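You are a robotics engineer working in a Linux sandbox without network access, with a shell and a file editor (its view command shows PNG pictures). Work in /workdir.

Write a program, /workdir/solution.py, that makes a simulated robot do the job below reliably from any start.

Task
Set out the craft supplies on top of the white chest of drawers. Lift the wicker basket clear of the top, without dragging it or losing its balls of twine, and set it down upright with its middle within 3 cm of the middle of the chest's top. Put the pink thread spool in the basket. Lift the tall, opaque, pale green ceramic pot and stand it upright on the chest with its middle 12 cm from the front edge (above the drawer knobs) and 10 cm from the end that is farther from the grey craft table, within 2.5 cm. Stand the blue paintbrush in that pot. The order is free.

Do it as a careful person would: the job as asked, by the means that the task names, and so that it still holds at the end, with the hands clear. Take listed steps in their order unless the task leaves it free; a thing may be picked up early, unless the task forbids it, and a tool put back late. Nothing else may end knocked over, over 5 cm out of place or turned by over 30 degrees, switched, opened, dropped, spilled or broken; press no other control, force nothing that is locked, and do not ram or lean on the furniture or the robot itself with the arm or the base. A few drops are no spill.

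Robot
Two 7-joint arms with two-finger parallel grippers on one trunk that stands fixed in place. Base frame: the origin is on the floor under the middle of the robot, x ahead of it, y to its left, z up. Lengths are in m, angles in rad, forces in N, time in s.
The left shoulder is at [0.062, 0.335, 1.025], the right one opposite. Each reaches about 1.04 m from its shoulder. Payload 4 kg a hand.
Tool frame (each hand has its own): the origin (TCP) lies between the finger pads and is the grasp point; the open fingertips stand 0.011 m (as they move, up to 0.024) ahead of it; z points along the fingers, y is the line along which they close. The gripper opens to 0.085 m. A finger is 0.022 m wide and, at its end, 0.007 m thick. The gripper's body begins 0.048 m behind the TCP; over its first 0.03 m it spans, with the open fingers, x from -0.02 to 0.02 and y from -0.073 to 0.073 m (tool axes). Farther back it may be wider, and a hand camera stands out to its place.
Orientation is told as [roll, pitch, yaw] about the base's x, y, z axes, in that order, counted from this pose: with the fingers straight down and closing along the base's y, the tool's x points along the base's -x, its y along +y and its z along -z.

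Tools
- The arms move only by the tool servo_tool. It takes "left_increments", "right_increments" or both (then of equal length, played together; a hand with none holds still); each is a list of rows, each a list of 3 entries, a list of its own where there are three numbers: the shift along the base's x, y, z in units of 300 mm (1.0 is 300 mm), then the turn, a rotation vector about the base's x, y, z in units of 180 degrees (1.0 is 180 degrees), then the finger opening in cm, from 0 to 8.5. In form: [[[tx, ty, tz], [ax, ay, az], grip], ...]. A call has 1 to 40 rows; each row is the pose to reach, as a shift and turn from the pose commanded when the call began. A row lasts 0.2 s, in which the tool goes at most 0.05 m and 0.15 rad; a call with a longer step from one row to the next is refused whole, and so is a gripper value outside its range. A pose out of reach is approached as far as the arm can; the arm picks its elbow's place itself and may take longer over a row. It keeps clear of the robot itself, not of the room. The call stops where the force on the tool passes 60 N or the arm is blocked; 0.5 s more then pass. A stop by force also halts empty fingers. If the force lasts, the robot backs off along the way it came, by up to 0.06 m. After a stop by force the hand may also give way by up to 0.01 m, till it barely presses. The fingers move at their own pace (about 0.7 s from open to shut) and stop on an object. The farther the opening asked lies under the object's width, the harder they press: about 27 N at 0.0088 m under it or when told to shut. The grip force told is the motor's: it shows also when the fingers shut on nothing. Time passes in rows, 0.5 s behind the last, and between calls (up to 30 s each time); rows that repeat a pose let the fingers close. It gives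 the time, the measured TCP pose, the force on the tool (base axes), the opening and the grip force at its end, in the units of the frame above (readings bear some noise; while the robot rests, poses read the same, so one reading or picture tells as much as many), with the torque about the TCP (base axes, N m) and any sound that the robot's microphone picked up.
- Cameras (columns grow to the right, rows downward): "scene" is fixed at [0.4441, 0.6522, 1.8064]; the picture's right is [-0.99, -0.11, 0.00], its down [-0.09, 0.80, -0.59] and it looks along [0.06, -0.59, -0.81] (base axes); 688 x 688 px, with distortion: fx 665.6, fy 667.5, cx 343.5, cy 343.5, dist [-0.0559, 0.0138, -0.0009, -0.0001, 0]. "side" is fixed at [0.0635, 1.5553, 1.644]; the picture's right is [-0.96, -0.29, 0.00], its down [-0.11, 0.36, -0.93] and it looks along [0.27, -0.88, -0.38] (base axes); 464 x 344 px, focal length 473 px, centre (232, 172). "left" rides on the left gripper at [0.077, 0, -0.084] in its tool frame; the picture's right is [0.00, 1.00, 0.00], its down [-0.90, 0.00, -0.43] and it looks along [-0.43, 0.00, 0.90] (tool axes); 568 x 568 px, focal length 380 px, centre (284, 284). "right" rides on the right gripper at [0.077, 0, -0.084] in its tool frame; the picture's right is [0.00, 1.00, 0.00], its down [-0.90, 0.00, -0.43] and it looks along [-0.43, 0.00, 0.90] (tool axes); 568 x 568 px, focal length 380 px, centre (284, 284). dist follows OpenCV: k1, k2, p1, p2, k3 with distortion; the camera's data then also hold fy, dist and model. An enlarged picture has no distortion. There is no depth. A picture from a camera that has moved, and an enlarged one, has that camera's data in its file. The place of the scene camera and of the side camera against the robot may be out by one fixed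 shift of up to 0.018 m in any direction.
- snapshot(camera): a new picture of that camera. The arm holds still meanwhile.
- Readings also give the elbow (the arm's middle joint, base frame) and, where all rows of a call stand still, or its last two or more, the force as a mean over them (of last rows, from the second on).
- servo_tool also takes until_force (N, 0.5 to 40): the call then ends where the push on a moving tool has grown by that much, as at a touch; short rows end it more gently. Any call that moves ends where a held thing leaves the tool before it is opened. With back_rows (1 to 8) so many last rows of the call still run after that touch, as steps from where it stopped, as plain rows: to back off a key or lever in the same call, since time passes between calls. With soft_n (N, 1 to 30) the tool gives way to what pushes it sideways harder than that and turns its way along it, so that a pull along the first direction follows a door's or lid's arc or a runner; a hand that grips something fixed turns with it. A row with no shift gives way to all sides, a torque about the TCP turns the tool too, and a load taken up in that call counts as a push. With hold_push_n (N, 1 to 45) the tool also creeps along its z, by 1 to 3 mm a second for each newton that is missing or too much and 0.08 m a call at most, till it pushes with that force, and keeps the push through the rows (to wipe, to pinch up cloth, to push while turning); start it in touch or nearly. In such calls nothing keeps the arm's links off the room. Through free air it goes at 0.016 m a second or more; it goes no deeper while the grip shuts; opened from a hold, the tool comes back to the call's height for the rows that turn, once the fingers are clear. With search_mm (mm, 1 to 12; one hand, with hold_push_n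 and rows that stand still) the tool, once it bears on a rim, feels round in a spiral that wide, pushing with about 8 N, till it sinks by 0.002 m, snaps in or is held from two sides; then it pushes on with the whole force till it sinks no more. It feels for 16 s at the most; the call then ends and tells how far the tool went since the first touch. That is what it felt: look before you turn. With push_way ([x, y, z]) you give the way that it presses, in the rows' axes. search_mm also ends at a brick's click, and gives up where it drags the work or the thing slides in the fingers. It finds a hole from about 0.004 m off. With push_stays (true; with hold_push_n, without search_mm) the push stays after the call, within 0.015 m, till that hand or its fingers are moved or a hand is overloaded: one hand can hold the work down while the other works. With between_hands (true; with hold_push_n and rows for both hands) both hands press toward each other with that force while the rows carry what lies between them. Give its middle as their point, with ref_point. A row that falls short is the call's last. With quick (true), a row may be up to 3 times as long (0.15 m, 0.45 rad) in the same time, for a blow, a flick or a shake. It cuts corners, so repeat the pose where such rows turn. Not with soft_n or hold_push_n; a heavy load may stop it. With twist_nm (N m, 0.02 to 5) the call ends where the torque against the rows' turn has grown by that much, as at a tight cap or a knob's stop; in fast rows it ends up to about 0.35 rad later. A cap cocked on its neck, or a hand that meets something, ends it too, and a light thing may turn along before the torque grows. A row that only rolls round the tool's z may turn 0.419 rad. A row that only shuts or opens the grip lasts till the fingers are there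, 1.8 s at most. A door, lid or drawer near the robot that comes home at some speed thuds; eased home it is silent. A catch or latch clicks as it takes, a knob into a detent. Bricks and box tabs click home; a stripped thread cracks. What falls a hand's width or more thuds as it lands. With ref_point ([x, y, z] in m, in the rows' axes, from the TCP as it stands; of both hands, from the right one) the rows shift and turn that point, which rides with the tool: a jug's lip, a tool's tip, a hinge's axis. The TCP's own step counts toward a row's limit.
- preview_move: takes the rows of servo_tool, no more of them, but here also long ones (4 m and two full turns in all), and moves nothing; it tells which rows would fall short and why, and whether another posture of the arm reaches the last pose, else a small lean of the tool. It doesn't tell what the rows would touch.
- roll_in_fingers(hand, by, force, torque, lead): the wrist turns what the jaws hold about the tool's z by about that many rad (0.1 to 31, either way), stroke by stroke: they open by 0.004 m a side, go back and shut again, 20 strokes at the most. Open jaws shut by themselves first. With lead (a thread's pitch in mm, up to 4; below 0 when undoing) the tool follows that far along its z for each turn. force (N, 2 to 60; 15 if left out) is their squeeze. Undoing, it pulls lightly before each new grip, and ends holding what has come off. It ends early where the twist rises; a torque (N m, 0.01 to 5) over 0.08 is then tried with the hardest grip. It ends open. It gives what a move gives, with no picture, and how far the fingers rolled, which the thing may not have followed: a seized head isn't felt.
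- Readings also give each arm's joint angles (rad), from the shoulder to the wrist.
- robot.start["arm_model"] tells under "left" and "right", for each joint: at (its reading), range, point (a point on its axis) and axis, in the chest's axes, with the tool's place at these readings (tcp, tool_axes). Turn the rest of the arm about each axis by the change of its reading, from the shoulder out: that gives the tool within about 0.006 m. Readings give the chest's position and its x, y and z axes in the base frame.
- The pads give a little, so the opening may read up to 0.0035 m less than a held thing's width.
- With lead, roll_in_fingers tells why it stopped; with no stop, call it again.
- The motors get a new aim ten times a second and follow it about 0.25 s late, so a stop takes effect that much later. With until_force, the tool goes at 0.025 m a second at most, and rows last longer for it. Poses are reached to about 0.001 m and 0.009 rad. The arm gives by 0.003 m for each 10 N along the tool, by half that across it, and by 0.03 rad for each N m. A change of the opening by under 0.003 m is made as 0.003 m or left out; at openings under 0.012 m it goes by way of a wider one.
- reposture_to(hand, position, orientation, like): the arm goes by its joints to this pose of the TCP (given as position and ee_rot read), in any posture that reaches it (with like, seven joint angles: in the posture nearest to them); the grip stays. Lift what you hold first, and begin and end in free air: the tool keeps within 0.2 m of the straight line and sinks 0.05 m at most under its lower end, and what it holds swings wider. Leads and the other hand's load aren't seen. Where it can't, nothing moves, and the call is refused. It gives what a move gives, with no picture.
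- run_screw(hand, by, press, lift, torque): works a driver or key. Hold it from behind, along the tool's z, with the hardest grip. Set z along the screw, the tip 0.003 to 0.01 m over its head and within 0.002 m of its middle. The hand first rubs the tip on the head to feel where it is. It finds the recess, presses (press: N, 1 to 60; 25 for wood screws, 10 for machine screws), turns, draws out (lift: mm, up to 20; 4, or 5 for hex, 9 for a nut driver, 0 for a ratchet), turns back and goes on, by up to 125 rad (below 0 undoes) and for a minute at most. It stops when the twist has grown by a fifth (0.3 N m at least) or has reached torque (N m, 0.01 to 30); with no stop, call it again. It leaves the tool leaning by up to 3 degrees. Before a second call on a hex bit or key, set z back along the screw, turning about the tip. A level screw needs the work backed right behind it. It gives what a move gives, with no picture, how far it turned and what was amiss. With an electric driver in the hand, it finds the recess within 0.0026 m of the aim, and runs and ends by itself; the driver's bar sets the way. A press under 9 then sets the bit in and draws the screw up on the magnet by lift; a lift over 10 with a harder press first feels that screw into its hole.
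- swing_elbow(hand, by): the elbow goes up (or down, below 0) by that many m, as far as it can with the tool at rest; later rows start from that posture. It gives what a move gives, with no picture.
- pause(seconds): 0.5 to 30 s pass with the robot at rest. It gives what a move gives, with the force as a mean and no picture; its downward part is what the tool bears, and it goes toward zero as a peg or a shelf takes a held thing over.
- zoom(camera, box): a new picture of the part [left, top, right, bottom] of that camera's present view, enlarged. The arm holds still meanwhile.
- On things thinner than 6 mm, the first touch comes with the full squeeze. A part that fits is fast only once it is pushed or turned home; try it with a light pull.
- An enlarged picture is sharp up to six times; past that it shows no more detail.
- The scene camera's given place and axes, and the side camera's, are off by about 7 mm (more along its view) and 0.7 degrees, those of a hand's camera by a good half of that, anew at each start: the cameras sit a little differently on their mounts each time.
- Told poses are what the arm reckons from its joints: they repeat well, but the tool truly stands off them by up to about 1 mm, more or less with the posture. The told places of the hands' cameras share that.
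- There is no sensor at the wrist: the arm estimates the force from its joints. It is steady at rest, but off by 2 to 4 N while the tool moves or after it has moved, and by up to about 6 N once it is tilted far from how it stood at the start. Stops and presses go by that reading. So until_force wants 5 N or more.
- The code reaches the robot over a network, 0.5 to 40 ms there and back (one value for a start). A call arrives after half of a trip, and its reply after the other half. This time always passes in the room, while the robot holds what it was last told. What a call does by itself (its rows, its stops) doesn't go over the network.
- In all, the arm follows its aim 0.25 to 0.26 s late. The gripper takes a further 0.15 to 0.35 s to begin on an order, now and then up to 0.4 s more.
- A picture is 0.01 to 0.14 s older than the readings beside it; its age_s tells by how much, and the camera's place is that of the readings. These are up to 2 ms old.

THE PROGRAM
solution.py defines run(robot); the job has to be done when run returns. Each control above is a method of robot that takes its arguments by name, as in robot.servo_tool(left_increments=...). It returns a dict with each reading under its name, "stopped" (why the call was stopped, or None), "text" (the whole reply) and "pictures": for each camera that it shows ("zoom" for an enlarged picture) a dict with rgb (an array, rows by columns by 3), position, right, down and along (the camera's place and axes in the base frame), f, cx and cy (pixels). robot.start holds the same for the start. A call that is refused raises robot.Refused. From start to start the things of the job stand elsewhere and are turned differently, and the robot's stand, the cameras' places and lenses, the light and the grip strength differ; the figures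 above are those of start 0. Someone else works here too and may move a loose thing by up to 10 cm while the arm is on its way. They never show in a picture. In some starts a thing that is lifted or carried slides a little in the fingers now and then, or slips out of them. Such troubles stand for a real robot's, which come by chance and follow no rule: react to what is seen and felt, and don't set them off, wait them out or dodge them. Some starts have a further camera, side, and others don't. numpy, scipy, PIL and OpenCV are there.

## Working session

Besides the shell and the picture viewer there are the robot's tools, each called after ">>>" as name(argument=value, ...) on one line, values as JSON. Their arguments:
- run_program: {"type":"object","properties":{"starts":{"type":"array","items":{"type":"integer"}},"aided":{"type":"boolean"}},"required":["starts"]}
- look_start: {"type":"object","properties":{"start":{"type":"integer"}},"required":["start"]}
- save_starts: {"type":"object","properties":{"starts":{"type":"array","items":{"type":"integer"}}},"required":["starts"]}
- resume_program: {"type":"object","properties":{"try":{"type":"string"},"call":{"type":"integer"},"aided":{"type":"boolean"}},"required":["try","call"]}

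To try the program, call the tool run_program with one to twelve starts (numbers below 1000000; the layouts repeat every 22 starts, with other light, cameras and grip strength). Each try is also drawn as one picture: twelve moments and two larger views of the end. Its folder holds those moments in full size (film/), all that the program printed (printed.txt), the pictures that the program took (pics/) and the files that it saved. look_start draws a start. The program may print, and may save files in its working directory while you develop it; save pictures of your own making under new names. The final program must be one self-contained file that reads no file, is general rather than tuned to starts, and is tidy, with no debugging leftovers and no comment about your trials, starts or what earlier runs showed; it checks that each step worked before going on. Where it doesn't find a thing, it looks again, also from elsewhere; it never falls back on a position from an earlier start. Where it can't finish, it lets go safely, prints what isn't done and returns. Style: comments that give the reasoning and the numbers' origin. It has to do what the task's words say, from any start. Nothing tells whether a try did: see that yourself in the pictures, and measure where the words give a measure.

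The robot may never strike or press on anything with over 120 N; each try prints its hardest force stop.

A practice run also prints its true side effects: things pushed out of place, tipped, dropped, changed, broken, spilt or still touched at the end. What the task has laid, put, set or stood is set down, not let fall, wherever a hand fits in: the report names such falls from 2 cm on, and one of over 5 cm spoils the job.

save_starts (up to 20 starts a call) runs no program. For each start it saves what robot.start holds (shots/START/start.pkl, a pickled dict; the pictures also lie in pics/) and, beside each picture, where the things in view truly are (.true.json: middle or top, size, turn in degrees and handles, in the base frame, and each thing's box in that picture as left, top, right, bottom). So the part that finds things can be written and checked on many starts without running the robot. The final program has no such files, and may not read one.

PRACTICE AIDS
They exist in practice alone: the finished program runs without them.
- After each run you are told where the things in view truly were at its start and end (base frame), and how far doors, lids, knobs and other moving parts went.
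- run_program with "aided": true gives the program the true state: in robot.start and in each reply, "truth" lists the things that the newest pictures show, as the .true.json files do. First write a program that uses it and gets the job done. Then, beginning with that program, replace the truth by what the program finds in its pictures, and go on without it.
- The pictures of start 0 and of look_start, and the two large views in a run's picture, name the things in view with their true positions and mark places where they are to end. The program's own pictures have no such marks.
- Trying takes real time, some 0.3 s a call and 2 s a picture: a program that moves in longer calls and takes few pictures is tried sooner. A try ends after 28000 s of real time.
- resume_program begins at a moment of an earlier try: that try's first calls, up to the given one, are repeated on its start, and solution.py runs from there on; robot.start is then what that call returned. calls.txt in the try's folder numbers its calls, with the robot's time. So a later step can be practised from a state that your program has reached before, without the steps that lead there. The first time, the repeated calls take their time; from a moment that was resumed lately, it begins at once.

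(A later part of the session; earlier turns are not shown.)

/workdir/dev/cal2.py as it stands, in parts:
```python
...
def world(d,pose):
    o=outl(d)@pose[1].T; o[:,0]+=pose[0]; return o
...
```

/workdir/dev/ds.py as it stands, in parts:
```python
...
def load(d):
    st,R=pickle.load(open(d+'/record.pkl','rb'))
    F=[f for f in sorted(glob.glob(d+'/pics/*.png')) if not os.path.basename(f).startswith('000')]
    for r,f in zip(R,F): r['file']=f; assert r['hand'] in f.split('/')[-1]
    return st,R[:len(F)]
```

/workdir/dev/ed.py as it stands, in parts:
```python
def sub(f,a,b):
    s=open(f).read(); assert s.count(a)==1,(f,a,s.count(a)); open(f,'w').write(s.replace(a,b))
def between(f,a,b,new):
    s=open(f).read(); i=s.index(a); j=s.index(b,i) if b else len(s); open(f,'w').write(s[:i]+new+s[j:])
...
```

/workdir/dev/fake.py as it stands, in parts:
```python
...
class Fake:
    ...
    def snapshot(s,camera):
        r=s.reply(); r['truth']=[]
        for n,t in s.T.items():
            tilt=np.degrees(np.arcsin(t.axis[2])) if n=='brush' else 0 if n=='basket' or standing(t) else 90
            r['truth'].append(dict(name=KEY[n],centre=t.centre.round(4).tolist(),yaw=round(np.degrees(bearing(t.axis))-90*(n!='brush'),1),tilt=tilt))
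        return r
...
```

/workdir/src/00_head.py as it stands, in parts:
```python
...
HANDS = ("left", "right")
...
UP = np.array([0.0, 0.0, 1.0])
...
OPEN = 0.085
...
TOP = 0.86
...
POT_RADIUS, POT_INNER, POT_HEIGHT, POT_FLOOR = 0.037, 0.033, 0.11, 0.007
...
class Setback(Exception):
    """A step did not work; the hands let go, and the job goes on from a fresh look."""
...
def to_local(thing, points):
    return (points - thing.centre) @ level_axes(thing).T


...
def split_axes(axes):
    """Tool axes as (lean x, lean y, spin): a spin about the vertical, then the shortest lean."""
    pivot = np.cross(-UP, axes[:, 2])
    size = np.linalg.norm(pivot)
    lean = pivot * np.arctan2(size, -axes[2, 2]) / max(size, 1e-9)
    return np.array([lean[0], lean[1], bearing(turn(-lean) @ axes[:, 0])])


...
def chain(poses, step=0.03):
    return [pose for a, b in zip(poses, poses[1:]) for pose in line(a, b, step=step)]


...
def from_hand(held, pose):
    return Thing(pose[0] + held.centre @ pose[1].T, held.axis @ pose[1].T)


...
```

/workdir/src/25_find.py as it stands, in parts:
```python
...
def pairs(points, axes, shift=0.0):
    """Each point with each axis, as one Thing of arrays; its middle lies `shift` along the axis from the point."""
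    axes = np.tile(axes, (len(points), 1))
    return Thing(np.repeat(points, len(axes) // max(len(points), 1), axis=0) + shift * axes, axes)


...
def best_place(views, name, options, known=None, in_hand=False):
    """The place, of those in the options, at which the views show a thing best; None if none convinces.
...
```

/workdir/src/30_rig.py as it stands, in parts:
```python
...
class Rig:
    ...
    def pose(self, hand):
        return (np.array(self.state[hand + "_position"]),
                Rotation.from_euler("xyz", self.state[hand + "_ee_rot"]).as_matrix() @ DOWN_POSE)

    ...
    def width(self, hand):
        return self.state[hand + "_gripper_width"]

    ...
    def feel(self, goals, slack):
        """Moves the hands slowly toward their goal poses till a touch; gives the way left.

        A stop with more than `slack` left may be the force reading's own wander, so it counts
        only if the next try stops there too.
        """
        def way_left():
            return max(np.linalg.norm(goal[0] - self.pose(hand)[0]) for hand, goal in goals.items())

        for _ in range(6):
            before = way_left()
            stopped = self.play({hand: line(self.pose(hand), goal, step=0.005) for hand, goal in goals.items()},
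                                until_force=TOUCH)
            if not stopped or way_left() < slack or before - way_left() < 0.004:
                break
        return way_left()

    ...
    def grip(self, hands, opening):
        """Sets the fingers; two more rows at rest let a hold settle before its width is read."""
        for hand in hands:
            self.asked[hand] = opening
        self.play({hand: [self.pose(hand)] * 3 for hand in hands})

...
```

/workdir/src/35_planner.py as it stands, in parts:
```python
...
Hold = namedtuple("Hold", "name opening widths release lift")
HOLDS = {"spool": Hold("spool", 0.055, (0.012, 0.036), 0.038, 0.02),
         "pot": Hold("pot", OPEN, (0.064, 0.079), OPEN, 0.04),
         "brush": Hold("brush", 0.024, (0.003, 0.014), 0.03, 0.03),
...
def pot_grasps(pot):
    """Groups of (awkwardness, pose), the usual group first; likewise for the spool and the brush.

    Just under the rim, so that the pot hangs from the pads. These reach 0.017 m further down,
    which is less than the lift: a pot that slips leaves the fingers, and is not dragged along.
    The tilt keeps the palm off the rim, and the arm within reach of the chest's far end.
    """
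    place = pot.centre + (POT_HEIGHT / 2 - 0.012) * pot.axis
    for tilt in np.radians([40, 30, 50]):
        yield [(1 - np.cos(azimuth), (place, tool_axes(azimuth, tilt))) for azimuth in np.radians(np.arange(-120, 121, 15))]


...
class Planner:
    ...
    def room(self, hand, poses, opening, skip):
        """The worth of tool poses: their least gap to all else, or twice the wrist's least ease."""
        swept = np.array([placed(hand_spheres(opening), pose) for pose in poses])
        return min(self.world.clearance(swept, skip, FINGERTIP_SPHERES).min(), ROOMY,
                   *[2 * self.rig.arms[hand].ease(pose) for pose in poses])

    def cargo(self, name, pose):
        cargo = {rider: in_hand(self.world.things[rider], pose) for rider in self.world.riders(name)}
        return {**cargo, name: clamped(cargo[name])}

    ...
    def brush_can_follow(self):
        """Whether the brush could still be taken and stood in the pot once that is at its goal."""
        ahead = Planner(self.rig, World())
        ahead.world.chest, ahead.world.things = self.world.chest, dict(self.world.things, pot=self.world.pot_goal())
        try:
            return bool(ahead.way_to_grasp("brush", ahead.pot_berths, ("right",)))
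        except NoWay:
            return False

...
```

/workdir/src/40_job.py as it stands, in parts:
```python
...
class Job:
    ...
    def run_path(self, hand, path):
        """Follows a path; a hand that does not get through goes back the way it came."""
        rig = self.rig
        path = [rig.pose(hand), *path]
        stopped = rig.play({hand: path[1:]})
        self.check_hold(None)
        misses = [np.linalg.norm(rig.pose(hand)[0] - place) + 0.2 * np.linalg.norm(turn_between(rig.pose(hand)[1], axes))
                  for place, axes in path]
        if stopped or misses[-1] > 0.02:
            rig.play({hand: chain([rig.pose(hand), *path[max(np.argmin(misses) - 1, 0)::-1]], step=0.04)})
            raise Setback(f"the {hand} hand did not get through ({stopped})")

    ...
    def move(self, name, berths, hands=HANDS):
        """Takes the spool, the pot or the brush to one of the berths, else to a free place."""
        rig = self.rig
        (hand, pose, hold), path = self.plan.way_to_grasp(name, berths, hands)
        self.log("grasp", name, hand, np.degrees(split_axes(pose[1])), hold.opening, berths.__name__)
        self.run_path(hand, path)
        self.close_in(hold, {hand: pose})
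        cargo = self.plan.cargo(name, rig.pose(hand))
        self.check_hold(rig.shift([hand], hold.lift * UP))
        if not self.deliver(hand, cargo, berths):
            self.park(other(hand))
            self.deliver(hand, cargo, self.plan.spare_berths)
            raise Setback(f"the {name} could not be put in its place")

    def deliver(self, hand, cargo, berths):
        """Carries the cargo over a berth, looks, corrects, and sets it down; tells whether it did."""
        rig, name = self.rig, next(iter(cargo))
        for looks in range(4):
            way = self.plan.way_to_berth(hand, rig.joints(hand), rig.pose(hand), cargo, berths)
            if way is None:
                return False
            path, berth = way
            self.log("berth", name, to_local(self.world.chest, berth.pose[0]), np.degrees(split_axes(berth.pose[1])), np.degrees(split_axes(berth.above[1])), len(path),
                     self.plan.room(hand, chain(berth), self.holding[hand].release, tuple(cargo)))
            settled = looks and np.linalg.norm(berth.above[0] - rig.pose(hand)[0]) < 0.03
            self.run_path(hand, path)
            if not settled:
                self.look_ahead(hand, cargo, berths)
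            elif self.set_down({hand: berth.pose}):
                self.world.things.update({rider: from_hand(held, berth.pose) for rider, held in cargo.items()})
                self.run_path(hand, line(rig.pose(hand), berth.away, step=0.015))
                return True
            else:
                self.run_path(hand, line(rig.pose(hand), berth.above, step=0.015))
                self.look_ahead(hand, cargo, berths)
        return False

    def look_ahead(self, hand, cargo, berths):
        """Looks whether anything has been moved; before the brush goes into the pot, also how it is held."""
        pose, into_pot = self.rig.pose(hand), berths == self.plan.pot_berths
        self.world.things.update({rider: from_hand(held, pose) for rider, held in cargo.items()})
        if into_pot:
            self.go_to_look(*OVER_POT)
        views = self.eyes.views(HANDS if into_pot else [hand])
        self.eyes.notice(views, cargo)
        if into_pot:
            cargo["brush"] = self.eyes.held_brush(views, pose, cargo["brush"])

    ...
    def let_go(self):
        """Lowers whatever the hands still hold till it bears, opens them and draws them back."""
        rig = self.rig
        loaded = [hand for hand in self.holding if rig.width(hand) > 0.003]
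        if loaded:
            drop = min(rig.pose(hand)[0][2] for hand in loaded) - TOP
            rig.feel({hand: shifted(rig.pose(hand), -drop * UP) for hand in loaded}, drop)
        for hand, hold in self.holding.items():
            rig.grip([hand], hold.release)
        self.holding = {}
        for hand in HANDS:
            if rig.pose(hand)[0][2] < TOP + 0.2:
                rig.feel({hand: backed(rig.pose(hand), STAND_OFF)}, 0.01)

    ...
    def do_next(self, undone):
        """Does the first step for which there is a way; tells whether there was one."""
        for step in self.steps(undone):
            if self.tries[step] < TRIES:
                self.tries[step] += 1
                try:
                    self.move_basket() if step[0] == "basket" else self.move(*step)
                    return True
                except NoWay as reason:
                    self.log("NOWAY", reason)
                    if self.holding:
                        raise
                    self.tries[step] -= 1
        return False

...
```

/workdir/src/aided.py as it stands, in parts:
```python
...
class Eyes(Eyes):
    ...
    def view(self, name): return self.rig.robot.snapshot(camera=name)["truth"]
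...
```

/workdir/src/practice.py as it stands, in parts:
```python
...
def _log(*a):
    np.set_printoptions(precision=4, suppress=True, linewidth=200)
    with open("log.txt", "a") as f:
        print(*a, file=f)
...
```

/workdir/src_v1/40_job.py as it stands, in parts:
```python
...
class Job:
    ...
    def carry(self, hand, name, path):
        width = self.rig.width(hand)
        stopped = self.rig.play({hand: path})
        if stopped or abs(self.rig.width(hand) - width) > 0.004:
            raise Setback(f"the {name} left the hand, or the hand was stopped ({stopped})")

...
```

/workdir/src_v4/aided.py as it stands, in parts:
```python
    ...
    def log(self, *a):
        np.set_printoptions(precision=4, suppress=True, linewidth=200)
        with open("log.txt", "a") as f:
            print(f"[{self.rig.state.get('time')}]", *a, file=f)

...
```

```bash
cd /workdir; for s in 017_start54 017_start49 016_start50 018_start67; do echo "== $s"; grep -v "see#" runs/$s/log.txt | cut -c1-200 | sed -n 2,16p; done; cat dev/ed.py; cat dev/sv.py; ls runs/018_start66 runs/018_start66/film; tail -22 runs/018_start66/calls.txt
```

```text
== 017_start54
[19.3] grasp spool left [ -6.2117 -23.1822 -15.    ] 0.055 basket_berths
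[39.3] approach left spool 0.00042457778511366027
[41.3] grip spool [(0.0274, array([ 0.5273, -0.0003,  0.8993]))]
[42.4] berth spool [0.1317 0.3558 0.0473] [ 16.9424 -16.9275  45.0253] [ 25.0489 -25.0267  45.0253] 27 0.009127494422105094
[47.1] SETBACK the left hand has no hold on the spool stopped in row 20 (left hand): the held thing left the tool; the commanded pose is now the measured one [ 0.604  0.653  0.033  1.11   0.609  1.292
[60.1] NOWAY no way to move the spool
[60.1] grasp pot left [  0. -40.   0.] 0.085 goal_berths
[79.0] approach left pot 0.001261070984136084
[81.9] grip pot [(0.0722, array([0.5959, 0.3612, 0.9574]))]
[83.5] berth pot [-0.105  -0.3     0.0974] [-28.4819 -28.4819 -45.    ] [-28.4819 -28.4819 -45.    ] 25 0.02
[89.0] berth pot [-0.105  -0.3     0.0974] [-28.4819 -28.4819 -45.    ] [-28.4819 -28.4819 -45.    ] 3 0.02
[95.9] set down early by 0.00800594525375237 [([-0.3, -1.9, -1.5], 0.0722)]
[105.8] NOWAY no way to move the spool
[105.8] grasp brush right [ -3.8927 -14.4861 164.9587] 0.024 pot_berths
[127.6] approach left brush 0.0057300321118440274
== 017_start49
[19.1] grasp spool left [ 24.0416 -24.0416  45.    ] 0.055 basket_berths
[36.0] approach left spool 0.0007827637834609036
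[38.0] grip spool [(0.0276, array([0.6192, 0.2346, 0.8978]))]
[39.1] berth spool [0.1437 0.3629 0.0458] [ 23.66   -24.3047  44.2299] [ 31.6532 -32.5157  44.2299] 12 0.006224101533773058
[42.2] berth spool [0.1437 0.3629 0.0458] [ 23.66   -24.3047  44.2299] [ 31.6532 -32.5157  44.2299] 3 0.0062241015337731066
[52.5] set down early by -0.009552537041048918 [([-0.2, -1.2, 3.1], 0.0)]
[52.5] SETBACK the left hand has no hold on the spool None [ 0.052  1.089 -0.255  0.726  0.794  1.068 -1.204] [ 0.075 -0.229  0.01   1.157 -0.08   1.566  0.106]
[65.9] grasp pot left [-10.3528 -38.637  -15.    ] 0.085 goal_berths
[81.2] approach left pot 0.0011493500136672537
[83.7] grip pot [(0.0741, array([0.5468, 0.3064, 0.9591]))]
[85.2] berth pot [-0.1045 -0.3005  0.0991] [-28.4821 -28.4821 -45.    ] [-28.4821 -28.4821 -45.    ] 23 0.02
[90.3] berth pot [-0.1045 -0.3005  0.0991] [-28.4821 -28.4821 -45.    ] [-28.4821 -28.4821 -45.    ] 3 0.02
[96.0] set down early by 0.0029003121685414503 [([-0.5, -0.7, -1.7], 0.0736)]
[106.3] grasp brush right [-12.9133   7.6319  59.4166] 0.024 pot_berths
[123.1] approach left brush 0.0051862874901817775
== 016_start50
[19.7] grasp spool left [  0. -14.   0.] 0.055 basket_berths
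[37.8] approach left spool 0.0006459731653150421
[39.9] grip spool [(0.0272, array([0.4646, 0.06  , 0.9004]))]
[41.0] berth spool [0.1291 0.2807 0.0484] [ 9.8756 -9.8954 44.9426] [ 17.9703 -18.0063  44.9426] 21 0.01120040755942975
[46.0] berth spool [0.1291 0.2807 0.0484] [ 9.8756 -9.8954 44.9426] [ 17.9703 -18.0063  44.9426] 3 0.01120040755942975
[56.8] set down early by 0.026702534361176773 [([-1.0, 2.5, 1.6], 0.0)]
[56.8] SETBACK the left hand has no hold on the spool stopped in row 3 (left hand): the force on the tool changed by as much as was asked; the commanded pose now lies on the row's line, as far along a
[69.5] grasp pot left [-10.3528 -38.637  -15.    ] 0.085 goal_berths
[88.0] approach left pot 0.0006196739106208409
[90.3] grip pot [(0.074, array([0.5643, 0.2881, 0.9508]))]
[91.7] berth pot [-0.105  -0.3     0.0908] [-28.279 -28.279 -45.   ] [-28.279 -28.279 -45.   ] 22 0.02
[96.7] berth pot [-0.105  -0.3     0.0908] [-28.279 -28.279 -45.   ] [-28.279 -28.279 -45.   ] 3 0.02
[101.9] set down early by 8.297792865980327e-06 [([-1.1, 0.0, 0.7], 0.074)]
[112.7] grasp brush right [ 14.3869   4.2446 -73.5622] 0.024 pot_berths
[132.4] approach left brush 0.005086977977796057
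== 018_start67
[19.1] grasp spool left [  0. -14.   0.] 0.055 basket_berths
[35.6] SETBACK the spool has been moved None [ 0.283  0.48  -0.229  1.588  0.276  0.883 -0.625] [ 0.08  -0.227  0.014  1.155 -0.079  1.569  0.105]
[44.5] grasp spool left [ -3.6235 -13.523  -15.    ] 0.055 basket_berths
[66.5] approach left spool 0.0007086832870465214
[68.5] grip spool [(0.0273, array([0.5798, 0.038 , 0.8996]))]
[69.6] berth spool [0.0439 0.2808 0.0476] [ -9.7081  -9.6577 -45.1492] [-17.832  -17.7394 -45.1492] 16 0.004138951340036447
[73.7] berth spool [0.0439 0.2808 0.0476] [ -9.7081  -9.6577 -45.1492] [-17.832  -17.7394 -45.1492] 3 0.004138951340036447
[85.0] set down early by -6.858270156613437e-05 [([-1.0, -0.2, 0.1], 0.0273)]
[94.3] grasp brush right [ 14.9953   0.3745 -88.5692] 0.024 spare_berths
[117.4] approach left brush 0.005453702120795496
[120.5] grip brush [(0.0093, array([ 0.5992, -0.3207,  0.8872]))]
[121.8] berth brush [-0.1146 -0.1064  0.0272] [ -6.5163 -14.0351 149.8144] [ -6.5163 -14.0351 149.8144] 47 0.02
[133.1] berth brush [-0.1146 -0.1064  0.0272] [ -6.5163 -14.0351 149.8144] [ -6.5163 -14.0351 149.8144] 3 0.02
[139.5] set down early by -7.610473490346319e-05 [([1.1, 0.3, 0.3], 0.0093)]
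[152.0] grasp pot left [  0. -40.   0.] 0.085 goal_berths
def sub(f,a,b):
    s=open(f).read(); assert s.count(a)==1,(f,a,s.count(a)); open(f,'w').write(s.replace(a,b))
def between(f,a,b,new):
    s=open(f).read(); i=s.index(a); j=s.index(b,i) if b else len(s); open(f,'w').write(s[:i]+new+s[j:])
H,V,W,F,R,E,P,J=['/workdir/src/'+f for f in ('00_head.py','10_view.py','20_plan.py','25_find.py','30_rig.py','32_eyes.py','35_planner.py','40_job.py')]
"""Show recorded views by index: sv.py 016_45 31,33 [size]"""
import sys,glob,os,cv2,numpy as np,pickle
a,b=sys.argv[1].split('_'); d=f'/workdir/runs/{a}_start{b}'
F=[f for f in sorted(glob.glob(d+'/pics/*.png')) if not os.path.basename(f).startswith('000')]
S=int(sys.argv[3]) if len(sys.argv)>3 else 500
im=[]
for i in eval(sys.argv[2]):
    x=cv2.resize(cv2.imread(F[i]),(S,S),interpolation=cv2.INTER_AREA); cv2.putText(x,f'{i} '+os.path.basename(F[i]),(5,20),0,.6,(0,0,255),2); im.append(x)
n=min(len(im),1800//S); im+=[im[0]*0]*(-len(im)%n)
cv2.imwrite('/workdir/dev/a.jpg',np.vstack([np.hstack(im[i:i+n]) for i in range(0,len(im),n)]))
runs/018_start66:
calls.txt
film
film.png
log.txt
pics
printed.txt
record2.pkl
solution.py

runs/018_start66/film:
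00_0s.png
01_26s.png
02_37s.png
03_57s.png
04_72s.png
05_94s.png
06_121s.png
07_136s.png
08_162s.png
09_206s.png
10_230s.png
11_262s.png
104 229.6 s snapshot
105 229.7 s snapshot
106 229.7 s snapshot
107 235.6 s servo_tool
108 235.6 s snapshot
109 235.7 s snapshot
110 235.8 s snapshot
111 240.2 s servo_tool
112 241.8 s servo_tool
113 244.7 s servo_tool
114 247.0 s servo_tool
115 248.1 s servo_tool
116 249.6 s servo_tool
117 252.6 s servo_tool
118 254.5 s servo_tool
119 255.9 s servo_tool
120 258.0 s reposture_to
121 259.3 s servo_tool
122 261.5 s reposture_to
123 261.6 s snapshot
124 261.6 s snapshot
125 261.7 s snapshot
```

```bash
cd /workdir; cp solution.py /tmp/keep.py; cat > solution.py <<'E'
def run(robot):
    for c in ("scene","side","left","right"):
        try:
            r = robot.snapshot(camera=c)
            print(c, [(t.get("name"), t.get("middle"), t.get("size")) for t in r.get("truth", [])] if isinstance(r.get("truth"), list) else r.get("truth"))
        except robot.Refused as e: print(c, e)
    r = robot.pause(seconds=1)
    print({k: v for k, v in r.items() if "force" in k or "moment" in k or "position" in k or "width" in k})
E
grep -v "see#" runs/017_start54/log.txt | cut -c1-160 | tail -12
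```

```text
[251.2] berth spool [-0.1799  0.0901  0.031 ] [ 0.     -0.     60.0711] [ 0.     -0.     60.0711] 3 0.02
[255.6] set down early by 0.004873216322348845 [([-0.9, -0.6, 0.1], 0.0485)]
[265.6] grasp spool left [-15.7454 -18.1131 -40.9999] 0.055 basket_berths
[284.0] approach left spool 0.0005964895176417751
[285.9] grip spool [(0.0166, array([0.5267, 0.0907, 0.8902]))]
[287.1] berth spool [0.1356 0.3543 0.0382] [ 17.0786 -17.2765  44.9241] [ 25.1729 -25.3879  44.9353] 32 0.00883860112533349
[294.3] berth spool [0.1356 0.3543 0.0382] [ 17.0863 -17.2688  44.9264] [ 25.1808 -25.3801  44.9366] 3 0.008842113423604194
[303.8] set down early by -0.00036952062161596 [([-1.5, -0.8, 2.0], 0.0166)]
[313.9] basket [ -6.6308 -35.0877   2.3596] 0.045
[337.3] approach left basket 0.00040825716686817507
[341.6] grip basket [(0.0081, array([0.7912, 0.4141, 0.9777])), (0.0081, array([0.7917, 0.0639, 0.9769]))]
[350.1] set down early by 0.0028492424049174226 [([-0.1, 1.2, -3.9], 0.0081), ([-3.4, -4.2, -2.3], 0.0081)]
```

>>> resume_program(try="018_start66", call=113, aided=true)

```text
start 66: the program ran to its end; ended at 246 s after 5 calls; force stops 0; side effects: basket is still touched; picture: runs/019_start66/film.png
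truly, at the start (base frame, m): wicker basket middle [0.74, 0.16, 0.925], turned -90.0 degrees; chest of drawers top top [0.66, 0.0, 0.86], turned -90.0 degrees; thread spool middle [0.451, 0.062, 0.881], turned -105.0 degrees; brush pot middle [0.505, 0.273, 0.915], turned 48.0 degrees; art brush middle [0.562, -0.113, 0.865], turned -176.0 degrees
truly, at the end (base frame, m): wicker basket middle [0.659, -0.001, 0.96], turned -90.0 degrees; chest of drawers top top [0.66, 0.0, 0.86], turned -90.0 degrees; thread spool middle [0.712, 0.107, 0.922], turned -55.0 degrees; brush pot middle [0.555, -0.3, 0.915], turned 3.0 degrees; art brush middle [0.569, -0.318, 0.964], turned -61.0 degrees; ball of twine middle [0.704, -0.112, 0.939], turned 30.0 degrees; ball of twine middle [0.619, 0.099, 0.936], turned -90.0 degrees; ball of twine middle [0.619, -0.061, 0.939], turned -10.0 degrees; ball of twine middle [0.699, 0.018, 0.937], turned -50.0 degrees; top chest drawer middle [0.594, 0.0, 0.732], slid to 0.0 (shut 0.0, open 0.343)
truly, parts that move: top chest drawer slides from 0 (shut) to 343 (open) mm: 0 at the start, 0 to 0 on the way, 0 at the end; second chest drawer slides from 0 (shut) to 343 (open) mm: 0 at the start, 0 to 0 on the way, 0 at the end; wide daylight lamp switch turns from -14 (shut) to 14 (open) degrees: 14 at the start, 14 to 14 on the way, 14 at the end
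scene [('wicker basket', None, [0.36, 0.25, 0.13]), ('chest of drawers top', None, [0.788, 0.438]), ('thread spool', None, [0.028, 0.028, 0.043]), ('brush pot', None, [0.074, 0.074, 0.11]), ('art brush', None, [0.225, 0.009, 0.01]), ('ball of twine', None, [0.073, 0.073, 0.07]), ('ball of twine', None, [0.073, 0.073, 0.07]), ('ball of twine', None, [0.073, 0.073, 0.07]), ('ball of twine', None, [0.073, 0.073, 0.07]), ('top chest drawer', None, None)]
side [('wicker basket', None, [0.36, 0.25, 0.13]), ('chest of drawers top', None, [0.788, 0.438]), ('thread spool', None, [0.028, 0.028, 0.043]), ('brush pot', None, [0.074, 0.074, 0.11]), ('art brush', None, [0.225, 0.009, 0.01]), ('ball of twine', None, [0.073, 0.073, 0.07]), ('ball of twine', None, [0.073, 0.073, 0.07]), ('ball of twine', None, [0.073, 0.073, 0.07]), ('ball of twine', None, [0.073, 0.073, 0.07]), ('top chest drawer', None, None)]
left [('wicker basket', None, [0.36, 0.25, 0.13]), ('chest of drawers top', None, [0.788, 0.438]), ('thread spool', None, [0.028, 0.028, 0.043]), ('brush pot', None, [0.074, 0.074, 0.11]), ('art brush', None, [0.225, 0.009, 0.01]), ('ball of twine', None, [0.073, 0.073, 0.07]), ('ball of twine', None, [0.073, 0.073, 0.07]), ('ball of twine', None, [0.073, 0.073, 0.07]), ('ball of twine', None, [0.073, 0.073, 0.07]), ('top chest drawer', None, None)]
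right [('wicker basket', None, [0.36, 0.25, 0.13]), ('chest of drawers top', None, [0.788, 0.438]), ('thread spool', None, [0.028, 0.028, 0.043]), ('brush pot', None, [0.074, 0.074, 0.11]), ('art brush', None, [0.225, 0.009, 0.01]), ('ball of twine', None, [0.073, 0.073, 0.07]), ('ball of twine', None, [0.073, 0.073, 0.07]), ('ball of twine', None, [0.073, 0.073, 0.07]), ('ball of twine', None, [0.073, 0.073, 0.07]), ('top chest drawer', None, None)]
{'left_position': [0.6604, 0.1756, 1.0221], 'left_wrist_force': [0.2, 5.0, -1.6], 'left_mean force': [0.17, 4.93, -1.56], 'left_moment': [0.01, 0.03, -0.14], 'left_gripper_width': 0.008, 'left_grasp_force': 33.7, 'right_position': [0.6618, -0.1755, 1.0186], 'right_wrist_force': [-2.0, -3.1, -5.6], 'right_mean force': [-2.16, -3.0, -5.62], 'right_moment': [-0.83, -0.17, -0.1], 'right_gripper_width': 0.008, 'right_grasp_force': 33.6, 'chest position': [0.0001, -0.0001, 1.0247]}
```

```bash
cd /workdir; cp /tmp/keep.py solution.py; ls runs/019_start66/pics | tail -12; python3 - <<'E'
import cv2,glob,numpy as np
F=sorted(glob.glob('/workdir/runs/019_start66/pics/*.png'))[-4:]
cv2.imwrite('/workdir/dev/a.jpg',np.hstack([cv2.resize(cv2.imread(f),(450,450)) for f in F]))
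E
```

```text
140_scene.json
140_scene.png
141_side.json
141_side.png
142_left.json
142_left.png
143_right.json
143_right.png
```

View /workdir/dev/a.jpg

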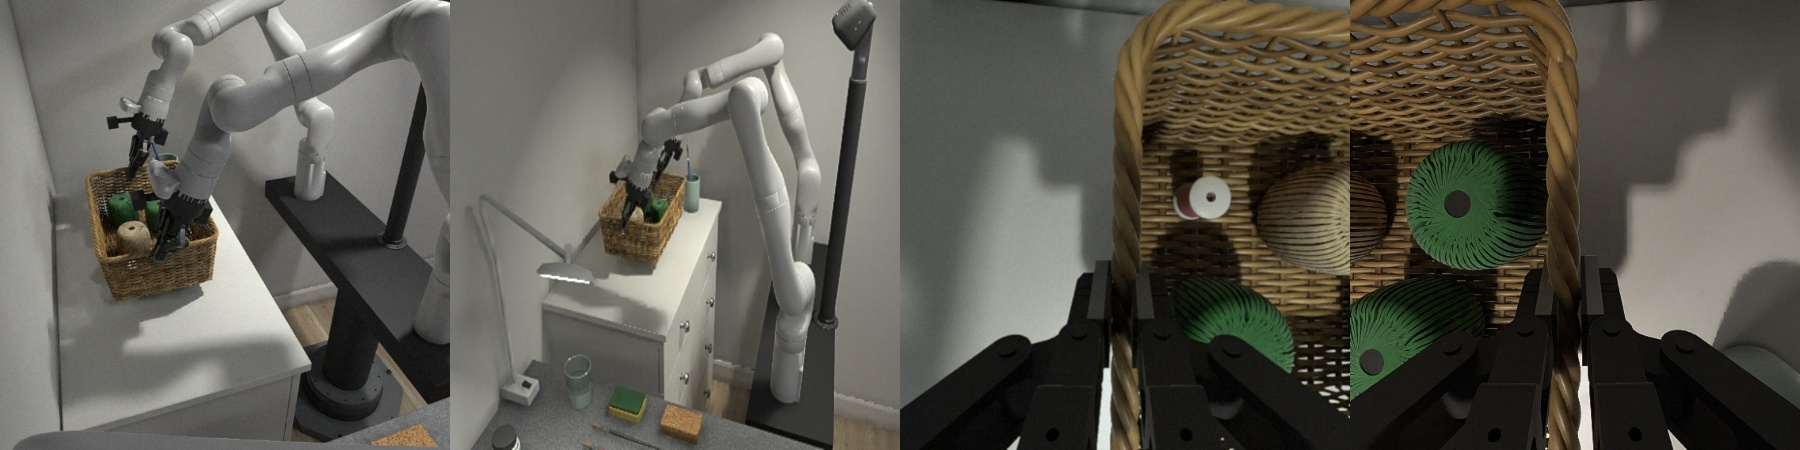

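```bash
cd /workdir; cp -r src src_v5; cat src/aided.py; python3 - <<'E'
import sys; sys.path.insert(0,'dev')
from ed import *
between(P,'    Just under the rim, so that the pot hangs','    for tilt in np.radians([40, 30, 50])','''    As far under the rim as the palm allows. The pads reach 0.017 m further down, well more than
    the lift: a pot that slides lands while it is still between them, and cannot tip over.
    The tilt keeps the arm within reach of the chest's far end.
    """
    place = pot.centre + (POT_HEIGHT / 2 - 0.026) * pot.axis
''')
sub(P,'Hold("pot", OPEN, (0.064, 0.079), OPEN, 0.04)','Hold("pot", OPEN, (0.064, 0.079), OPEN, 0.028)')
sub(R,'''            if not stopped or way_left() < slack or before - way_left() < 0.004:''','''            if "force" not in (stopped or "") or way_left() < slack or before - way_left() < 0.004:''')
sub(J,'''            rig.grip([hand], hold.release)
        self.holding = {}
        for hand in HANDS:''','''            # Empty fingers may be in the pot's mouth, where they would take it along if opened wide.
            rig.grip([hand], min(hold.release, rig.width(hand) + 0.025))
        self.holding = {}
        for hand in HANDS:''')
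sub(J,'''            self.run_path(hand, path)
            if not settled:''','''            self.carry(hand, path, cargo)
            if not settled:''')
sub(J,'''    def look_ahead(self, hand, cargo, berths):''','''    def carry(self, hand, path, cargo):
        """Follows a path with a load. A pot that has slid down would be dragged on, so it is looked at every 0.12 m."""
        leg = 4 if "pot" in cargo else len(path)
        for first in range(0, len(path), leg):
            if "pot" in cargo and self.eyes.sinking(hand, cargo["pot"]) > self.holding[hand].lift / 2:
                raise Setback("the pot has slid down in the fingers")
            self.run_path(hand, path[first:first + leg])

    def look_ahead(self, hand, cargo, berths):''')
s=open(E).read()
s+='''
    def sinking(self, hand, held):
        """How far the pot has slid down in the fingers: its rim looks smaller from the hand's camera."""
        pot = from_hand(held, self.rig.pose(hand))
        options = [pairs(pot.centre - np.arange(0, 0.04, 0.003)[:, None] * UP, pot.axis)]
        now = best_place([self.view(hand)], "pot", options, pot, in_hand=True)
        return 0.0 if now is None else pot.centre[2] - now.centre[2]
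'''
open(E,'w').write(s)
E
cat >> src/practice.py <<'E'
_sinking = Eyes.sinking
def _sinking2(self, hand, held):
    s = _sinking(self, hand, held); _log(f"   sink#{len(_REC) - 1} {s * 1e3:.1f}"); return s
Eyes.sinking = _sinking2
E
cat dev/fake.py
```

```text
# ---- practice only: the truth in place of the pictures
NAMES = {"wicker basket": "basket", "thread spool": "spool", "brush pot": "pot", "art brush": "brush"}
def true_thing(t):
    c, yaw, name = np.array(t["centre"]), np.radians(t["yaw"]), NAMES[t["name"]]
    if name == "basket":
        return Thing(np.r_[c[:2], TOP], heading(yaw + np.pi / 2))
    if name == "brush":
        lean = np.radians(t["tilt"]) if c[2] > 0.93 else 0
        return Thing(c, np.cos(lean) * heading(yaw) + np.sin(lean) * UP)
    return Thing(c, UP if t["tilt"] < 45 else heading(yaw + np.pi / 2))
Job.true_thing = lambda self, t: true_thing(t)
class Eyes(Eyes):
    def __init__(self, rig, world): self.rig, self.world, self.scene_aligned = rig, world, True
    def view(self, name): return self.rig.robot.snapshot(camera=name)["truth"]
    def screened(self, views, name): return views
    def find_chest(self, views):
        T = {t["name"]: t for t in self.rig.robot.start["truth"]}
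        self.world.chest = Thing(np.array(T["chest of drawers top"]["top"]), heading(0))
    def locate(self, views, name):
        return {NAMES.get(t["name"]): true_thing(t) for V in views for t in V if t["name"] in NAMES}.get(name)
    def held_brush(self, views, pose, held): return held
def find_balls(views, basket):
    return [Thing(to_base(basket, [*d, 0.043]), UP) for d in [(-.04, -.06), (.045, -.11), (.04, .02), (-.04, .1)]]
def supports(views, name, thing, slack): return np.ones((2, 1))
"""Kinematic stand-in for the robot, to test the planner on many layouts."""
import sys,os,time; sys.path.insert(0,'/workdir/dev')
os.environ['OMP_NUM_THREADS']='1'; os.environ['OPENBLAS_NUM_THREADS']='1'
from aid import *; import aid
from tr import truth,start
if os.environ.get('PK'):
    x,tl=eval(os.environ['PK']); aid.PARK.update({hand: camera_pose(np.array([x, side * 0.28, 1.49]), -side * 0.2, tl) for hand, side in zip(HANDS, (1, -1))})
KEY={v:k for k,v in NAMES.items()}
WIDTH={'spool':.0277,'pot':.073,'brush':.009,'basket':.008}
class Fake:
    class Refused(Exception): pass
    def __init__(s,n,seed=0):
        st=start(n); T=truth(n); s.t=0; rng=np.random.default_rng(abs(seed)*100+n+5000*(seed<0))
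        s.start={k:v for k,v in st.items() if k!='pictures'}; s.start['truth']=list(T.values())
        s.rig=Rig(s); s.q={h:s.rig.joints(h) for h in HANDS}; s.p={h:s.rig.pose(h) for h in HANDS}; s.w={h:OPEN for h in HANDS}
        s.world=World(); s.world.chest=Thing(np.array(T['chest of drawers top']['top']),heading(0))
        s.T=s.world.things; s.T.update({NAMES[k]:Job.true_thing(None,t) for k,t in T.items() if k in NAMES}); s.held={}
        s.moved=None
        if seed<0:
            name=['spool','spool','brush','pot'][(-seed-1)%4]; b=s.T['basket']
            for _ in range(2000):
                ax=heading(rng.uniform(0,6.3)); r=CYLINDERS[name][0]
                if name=='spool': c=to_base(b,[rng.uniform(-.18,-.1),rng.uniform(-.25,.2),r])
                else: c=to_base(s.world.chest,[rng.uniform(-.2,.1),rng.uniform(-.36,.1 if name=='brush' else .3),r])
                new=Thing(c,ax); sp=thing_spheres(name,new)
                if s.world.over_top(c,.02) and s.world.clearance(sp,(name,),None)>-.002 and (basket_wall_offset(sp[:,:3],b)[0]).min()>0:
                    s.T[name]=new; s.moved=(name,np.round(to_local(s.world.chest,c)[:2],3).tolist(),round(float(np.degrees(bearing(ax)))),round(float(s.world.clearance(sp,(name,),None)),3)); break
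        if seed>0:
            name=rng.choice(['basket','pot','spool','brush','brush'])
            for _ in range(200):
                t=s.T[name]; new=Thing(t.centre+heading(rng.uniform(0,6.3))*rng.uniform(.03,.1),turn(UP*rng.normal()*(.1 if name=='basket' else .2))@t.axis)
                if name=='basket':
                    c=to_base(new,[(x*.124,y*.18,0) for x in(-1,1) for y in(-1,1)]); l=to_local(s.world.chest,c)
                    ok=l[:,0].max()<.225 and np.abs(l[:,1]).max()<.46 and all((basket_wall_offset(thing_spheres(k,s.T[k])[:,:3]*[1,1,0]+[0,0,1],new)[0]-thing_spheres(k,s.T[k])[:,3]).min()>.015 for k in CYLINDERS)
                else:
                    sp=thing_spheres(name,new)
                    ok=s.world.over_top(new.centre,.03) and s.world.clearance(sp,(name,),None)>.012 and (basket_wall_offset(sp[:,:3]*[1,1,0]+[0,0,1],s.T['basket'])[0]-sp[:,3]).min()>.012
                if ok: s.T[name]=new; s.moved=(str(name),np.round(to_local(s.world.chest,new.centre)[:2],3).tolist(),round(float(np.degrees(bearing(new.axis))))); break
    def reply(s,stopped=None):
        r={'time':round(s.t,1),'stopped':stopped}
        for h in HANDS:
            r[h+'_position']=s.p[h][0]; r[h+'_ee_rot']=Rotation.from_matrix(s.p[h][1]@DOWN_POSE).as_euler('xyz'); r[h+'_joint angles']=s.q[h]; r[h+'_gripper_width']=s.w[h]; r[h+'_wrist_force']=[0,0,0]
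        return r
    def snapshot(s,camera):
        r=s.reply(); r['truth']=[]
        for n,t in s.T.items():
            tilt=np.degrees(np.arcsin(t.axis[2])) if n=='brush' else 0 if n=='basket' or standing(t) else 90
            r['truth'].append(dict(name=KEY[n],centre=t.centre.round(4).tolist(),yaw=round(np.degrees(bearing(t.axis))-90*(n!='brush'),1),tilt=tilt))
        return r
    def reposture_to(s,hand,position,orientation,like):
        A=s.rig.arms[hand]; g=[]; dev=0; low=9; p0=s.p[hand][0]; p1=np.array(position)
        for u in np.linspace(0,1,20):
            pts,_,tcp,tool=A.forward(s.q[hand]+(np.array(like)-s.q[hand])*u)
            g.append(s.world.clearance(np.concatenate([link_spheres(pts),placed(hand_spheres(OPEN),(tcp,tool))])))
            d=p1-p0; dev=max(dev,np.linalg.norm(tcp-p0-d*np.clip((tcp-p0)@d/max(d@d,1e-9),0,1))); low=min(low,tcp[2]-min(p0[2],p1[2]))
        if dev>.2 or low<-.05: raise s.Refused()
        if min(g)<.02: print(f'   FAKE: reposture gap {min(g):.3f} dev {dev:.3f} low {low:.3f}',s.q[hand].round(2))
        s.q[hand]=np.array(like); s.p[hand]=(p1,Rotation.from_euler('xyz',orientation).as_matrix()@DOWN_POSE); s.w[hand]=OPEN; s.t+=3; return s.reply()
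    def servo_tool(s,left_increments=None,right_increments=None,until_force=None):
        rows={h:r for h,r in zip(HANDS,(left_increments,right_increments)) if r}; stopped=None
        for h,R in rows.items():
            p0=s.p[h]
            down=until_force and h in s.held and R[-1][0][2]<0 and len(R)<40
            for sh,ro,g in R:
                pose=(p0[0]+np.array(sh)*.3,turn(np.array(ro)*np.pi)@p0[1])
                assert np.linalg.norm(pose[0]-s.p[h][0])<.05 and np.linalg.norm(turn_between(s.p[h][1],pose[1]))<.15
                if down and pose[0][2]<p0[0][2]+R[-1][0][2]*.3+.0115: stopped='touch'; break
                got=s.rig.arms[h].follow(s.q[h],pose)
                if got is None: print('   FAKE: unreachable',h,pose[0].round(3),s.q[h].round(2)); stopped='short'; break
                s.q[h],s.p[h]=got[0],pose; P=got[1]; sp=P[5]-P[1]
                if s.t>20: s.sw=max(getattr(s,'sw',0),np.degrees(np.arccos(min(1,unit(np.cross(sp,P[3]-P[1]))@unit(np.cross(sp,UP))))))
            g=R[-1][2]/100
            if g==0 and h not in s.held:
                n=min(s.T,key=lambda n:thing_distance(s.p[h][0]+.015*s.p[h][1][:,2],n,s.T[n])+(.02 if n=='brush' and s.T[n].axis[2]>.5 else 0))
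                s.held[h]=(n,{k:(clamped if k==n!='basket' else lambda x:x)(in_hand(s.T[k],s.p[h])) for k in s.world.riders(n)})
            if h in s.held:
                n,c=s.held[h]; s.T.update({k:from_hand(v,s.p[h]) for k,v in c.items()})
                if g>0:
                    del s.held[h]
                    if n=='basket': s.T[n]=Thing(np.r_[s.T[n].centre[:2],TOP],heading(bearing(s.T[n].axis)))
                    if n=='brush' and s.T[n].axis[2]>.7:
                        a=heading(bearing(s.T[n].axis)); ax=.87*UP+.493*a; s.T[n]=Thing(s.T['pot'].centre-.048*UP-.029*a+ax*.1125,ax)
                    elif n=='brush': s.T[n]=Thing(np.r_[s.T[n].centre[:2],.865],heading(bearing(s.T[n].axis)))
                    elif n!='basket': s.T[n]=Thing(s.T[n].centre-.0005*UP,UP if standing(s.T[n]) else heading(bearing(s.T[n].axis)))
            s.w[h]=(.043 if s.held[h][0]=='spool' and abs(s.held[h][1]['spool'].axis[1])>.7 else WIDTH[s.held[h][0]]) if h in s.held else g
        s.t+=.2*len(R)+.5
        return s.reply(stopped)
def one(a):
    n,seed=a; L=[]
    Job.log=lambda self,*a:L.append(' '.join(map(str,a))); np.set_printoptions(precision=3,suppress=True,linewidth=200)
    f=Fake(n,seed); t=time.process_time(); job=Job(f); Job.record=[]
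    import io,contextlib; buf=io.StringIO()
    with contextlib.redirect_stdout(buf): undone=job.work()
    steps=[l.split()[1][:2]+l.split()[2][0]+'E'*('0.066' in l)+'>'+l.split()[-1][:2] if l.startswith('grasp') else l.split()[-1][2:5] if l.startswith('berth') else 'ba' if l.startswith('basket') else '<'+l[:8]+l[-22:]*l.startswith('NOWAY')+l[8:44]*l.startswith('SETB')+'>' for l in L if l.startswith(('grasp','berth','basket','SETBACK','NOWAY'))]
    return f"{n} {seed} {f.moved} undone={undone} t={f.t:.0f} cpu={time.process_time()-t:.0f} sw={f.sw:.0f} {' '.join(steps[:24])} {buf.getvalue()[:200] if 'FAKE' in buf.getvalue() else ''}",L
if __name__=='__main__':
    from multiprocessing import Pool
    ns=eval(sys.argv[1]); seeds=eval(sys.argv[2]); jobs=[(n,s) for s in seeds for n in ns]
    with Pool(2) as P:
        for r,L in P.imap(one,jobs):
            print(r,flush=True)
            if len(jobs)==1: print('\n'.join(l for l in L if not l.startswith('look')))
```

```bash
cd /workdir; python3 - <<'E'
import re
J='src/40_job.py'; s=open(J).read()
s=s.replace('''            self.log("berth", name, to_local(self.world.chest, berth.pose[0]), np.degrees(split_axes(berth.pose[1])), np.degrees(split_axes(berth.above[1])), len(path),
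                     self.plan.room(hand, chain(berth), self.holding[hand].release, tuple(cargo)))
''','')
s=re.sub(r' *self\.log\(.*\n','',s)
s=s.replace('except NoWay as reason:','except NoWay:')
s=s.replace('rig, name = self.rig, next(iter(cargo))\n        for looks','rig = self.rig\n        for looks')
open(J,'w').write(s)
E
cat > src/logs.py <<'E'

# ---- practice only: log lines from wrapped methods
import sys
def _wrap(cls, name):
    def deco(f):
        old = getattr(cls, name)
        setattr(cls, name, lambda self, *a, **k: f(self, lambda: old(self, *a, **k), *a, **k))
    return deco
_JOB = []
def _say(*a): _JOB[-1].log(*a)
@_wrap(Job, "__init__")
def _(self, go, robot): _JOB.append(self); go()
@_wrap(Planner, "way_to_grasp")
def _(self, go, name, berths, hands):
    if self is not _JOB[-1].plan: return go()
    try: (hand, pose, hold), path = r = go()
    except NoWay as e: _say("NOWAY", e); raise
    _say("grasp", name, hand, np.degrees(split_axes(pose[1])), hold.opening, berths.__name__); return r
@_wrap(Planner, "way_for_basket")
def _(self, go):
    try: poses, lift = r = go()
    except NoWay as e: _say("NOWAY", e); raise
    _say("basket", np.degrees(split_axes(poses["left"][1])), lift); return r
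@_wrap(Planner, "way_to_berth")
def _(self, go, hand, joints, start, cargo, berths):
    r = go()
    if _JOB[-1].holding and r:
        path, b = r
        _say("berth", next(iter(cargo)), to_local(self.world.chest, b.pose[0]), np.degrees(split_axes(b.pose[1])), len(path), "top %.3f" % (max(p[0][2] for p in path) - TOP),
             "%.3f" % self.room(hand, chain(b), _JOB[-1].holding[hand].release, tuple(cargo)))
    return r
@_wrap(Rig, "feel")
def _(self, go, goals, slack):
    left = go()
    if slack == 0.02: _say("set down early by", round(left - 0.012, 4), [(self.state[h + "_wrist_force"], self.width(h)) for h in goals])
    elif left > 0.002: _say("feel left", round(left, 4), str(self.state["stopped"])[:70])
    return left
@_wrap(Job, "close_in")
def _(self, go, hold, poses):
    try: go()
    finally:
        if self.holding: _say("grip", hold.name, [(self.rig.width(h), self.rig.pose(h)[0]) for h in poses])
@_wrap(Job, "let_go")
def _(self, go):
    _say("SETBACK", sys.exc_info()[1], str(self.rig.state.get("stopped"))[:80]); go()
E
echo '    def sinking(self, hand, held): return 0.0' > /tmp/l; sed -i '/def held_brush/r /tmp/l' src/aided.py
cat > dev/build.sh <<'E'
#!/bin/bash
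cd /workdir; cat src/[0-9]*.py > dev/final.py; cat dev/final.py src/logs.py src/practice.py > solution.py; cat dev/final.py src/logs.py src/aided.py > dev/aid.py
E
sed -i "s/l.split()\[-1\]\[2:5\] if l.startswith('berth')/l.split()[-1][2:5]+'^'*(float(l.split()[-2])>.12 and ' pot ' in l) if l.startswith('berth')/" dev/fake.py
bash dev/build.sh; time python3 dev/fake.py "range(22)" "[0]" | cut -c1-200
```

```text
0 0 None undone=[] t=163 cpu=3 sw=25 spl>ba 011 011 pol>go 020 020 brr>po 016 016 ba 
1 0 None undone=[] t=201 cpu=12 sw=39 spl>ba 005 005 brr>sp 020 020 pol>go 020 020 brr>po 014 014 ba 
2 0 None undone=[] t=170 cpu=4 sw=30 spl>ba 011 011 pol>go 020 020 brr>po 016 016 ba 
3 0 None undone=[] t=156 cpu=6 sw=16 spl>ba 009 009 pol>go 020 020 brr>po 015 015 ba 
4 0 None undone=[] t=163 cpu=7 sw=22 spl>ba 005 005 pol>go 020 020 brr>po 016 016 ba 
5 0 None undone=[] t=159 cpu=9 sw=18 spl>ba 007 007 pol>go 020 020 brr>po 015 015 ba 
6 0 None undone=[] t=157 cpu=3 sw=21 spl>ba 012 012 pol>go 020 020 brr>po 016 016 ba 
7 0 None undone=[] t=165 cpu=7 sw=38 spl>ba 003 003 pol>go 020 020 brr>po 016 016 ba 
8 0 None undone=[] t=156 cpu=12 sw=18 spl>ba 007 007 pol>go 020 020 brr>po 012 012 ba 
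9 0 None undone=[] t=160 cpu=6 sw=24 spl>ba 005 005 pol>go 020 020 brr>po 020 020 ba 
10 0 None undone=[] t=170 cpu=7 sw=23 spl>ba 009 009 pol>go 020 020 brr>po 014 014 ba 
11 0 None undone=[] t=156 cpu=6 sw=17 spl>ba 011 011 pol>go 020 020 brr>po 015 015 ba 
12 0 None undone=[] t=169 cpu=11 sw=25 spl>ba 009 009 pol>go 020 020 brr>po 014 014 ba 
13 0 None undone=[] t=195 cpu=9 sw=34 spl>ba 007 007 brr>sp 020 020 pol>go 020 020 brr>po 015 015 ba 
14 0 None undone=[] t=167 cpu=18 sw=16 spl>ba 013 013 pol>go 020 020 brr>po 012 012 ba 
15 0 None undone=[] t=160 cpu=9 sw=38 spl>ba 005 005 pol>go 020 020 brr>po 016 016 ba 
16 0 None undone=[] t=154 cpu=7 sw=30 spl>ba 003 003 pol>go 020 020 brr>po 020 020 ba 
17 0 None undone=[] t=160 cpu=7 sw=35 spl>ba 007 007 pol>go 020 020 brr>po 015 015 ba 
18 0 None undone=[] t=191 cpu=12 sw=33 spl>ba 007 007 brr>sp 020 020 pol>go 020 020 brr>po 015 015 ba 
19 0 None undone=[] t=159 cpu=7 sw=20 spl>ba 009 009 pol>go 020 020 brr>po 015 015 ba 
20 0 None undone=[] t=160 cpu=6 sw=32 spl>ba 003 003 pol>go 020 020 brr>po 016 016 ba 
21 0 None undone=[] t=171 cpu=5 sw=45 spl>ba 013 013 pol>go 020 020 brr>po 016 016 ba 
real	1m27.959s
user	2m52.460s
sys	0m0.423s
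```

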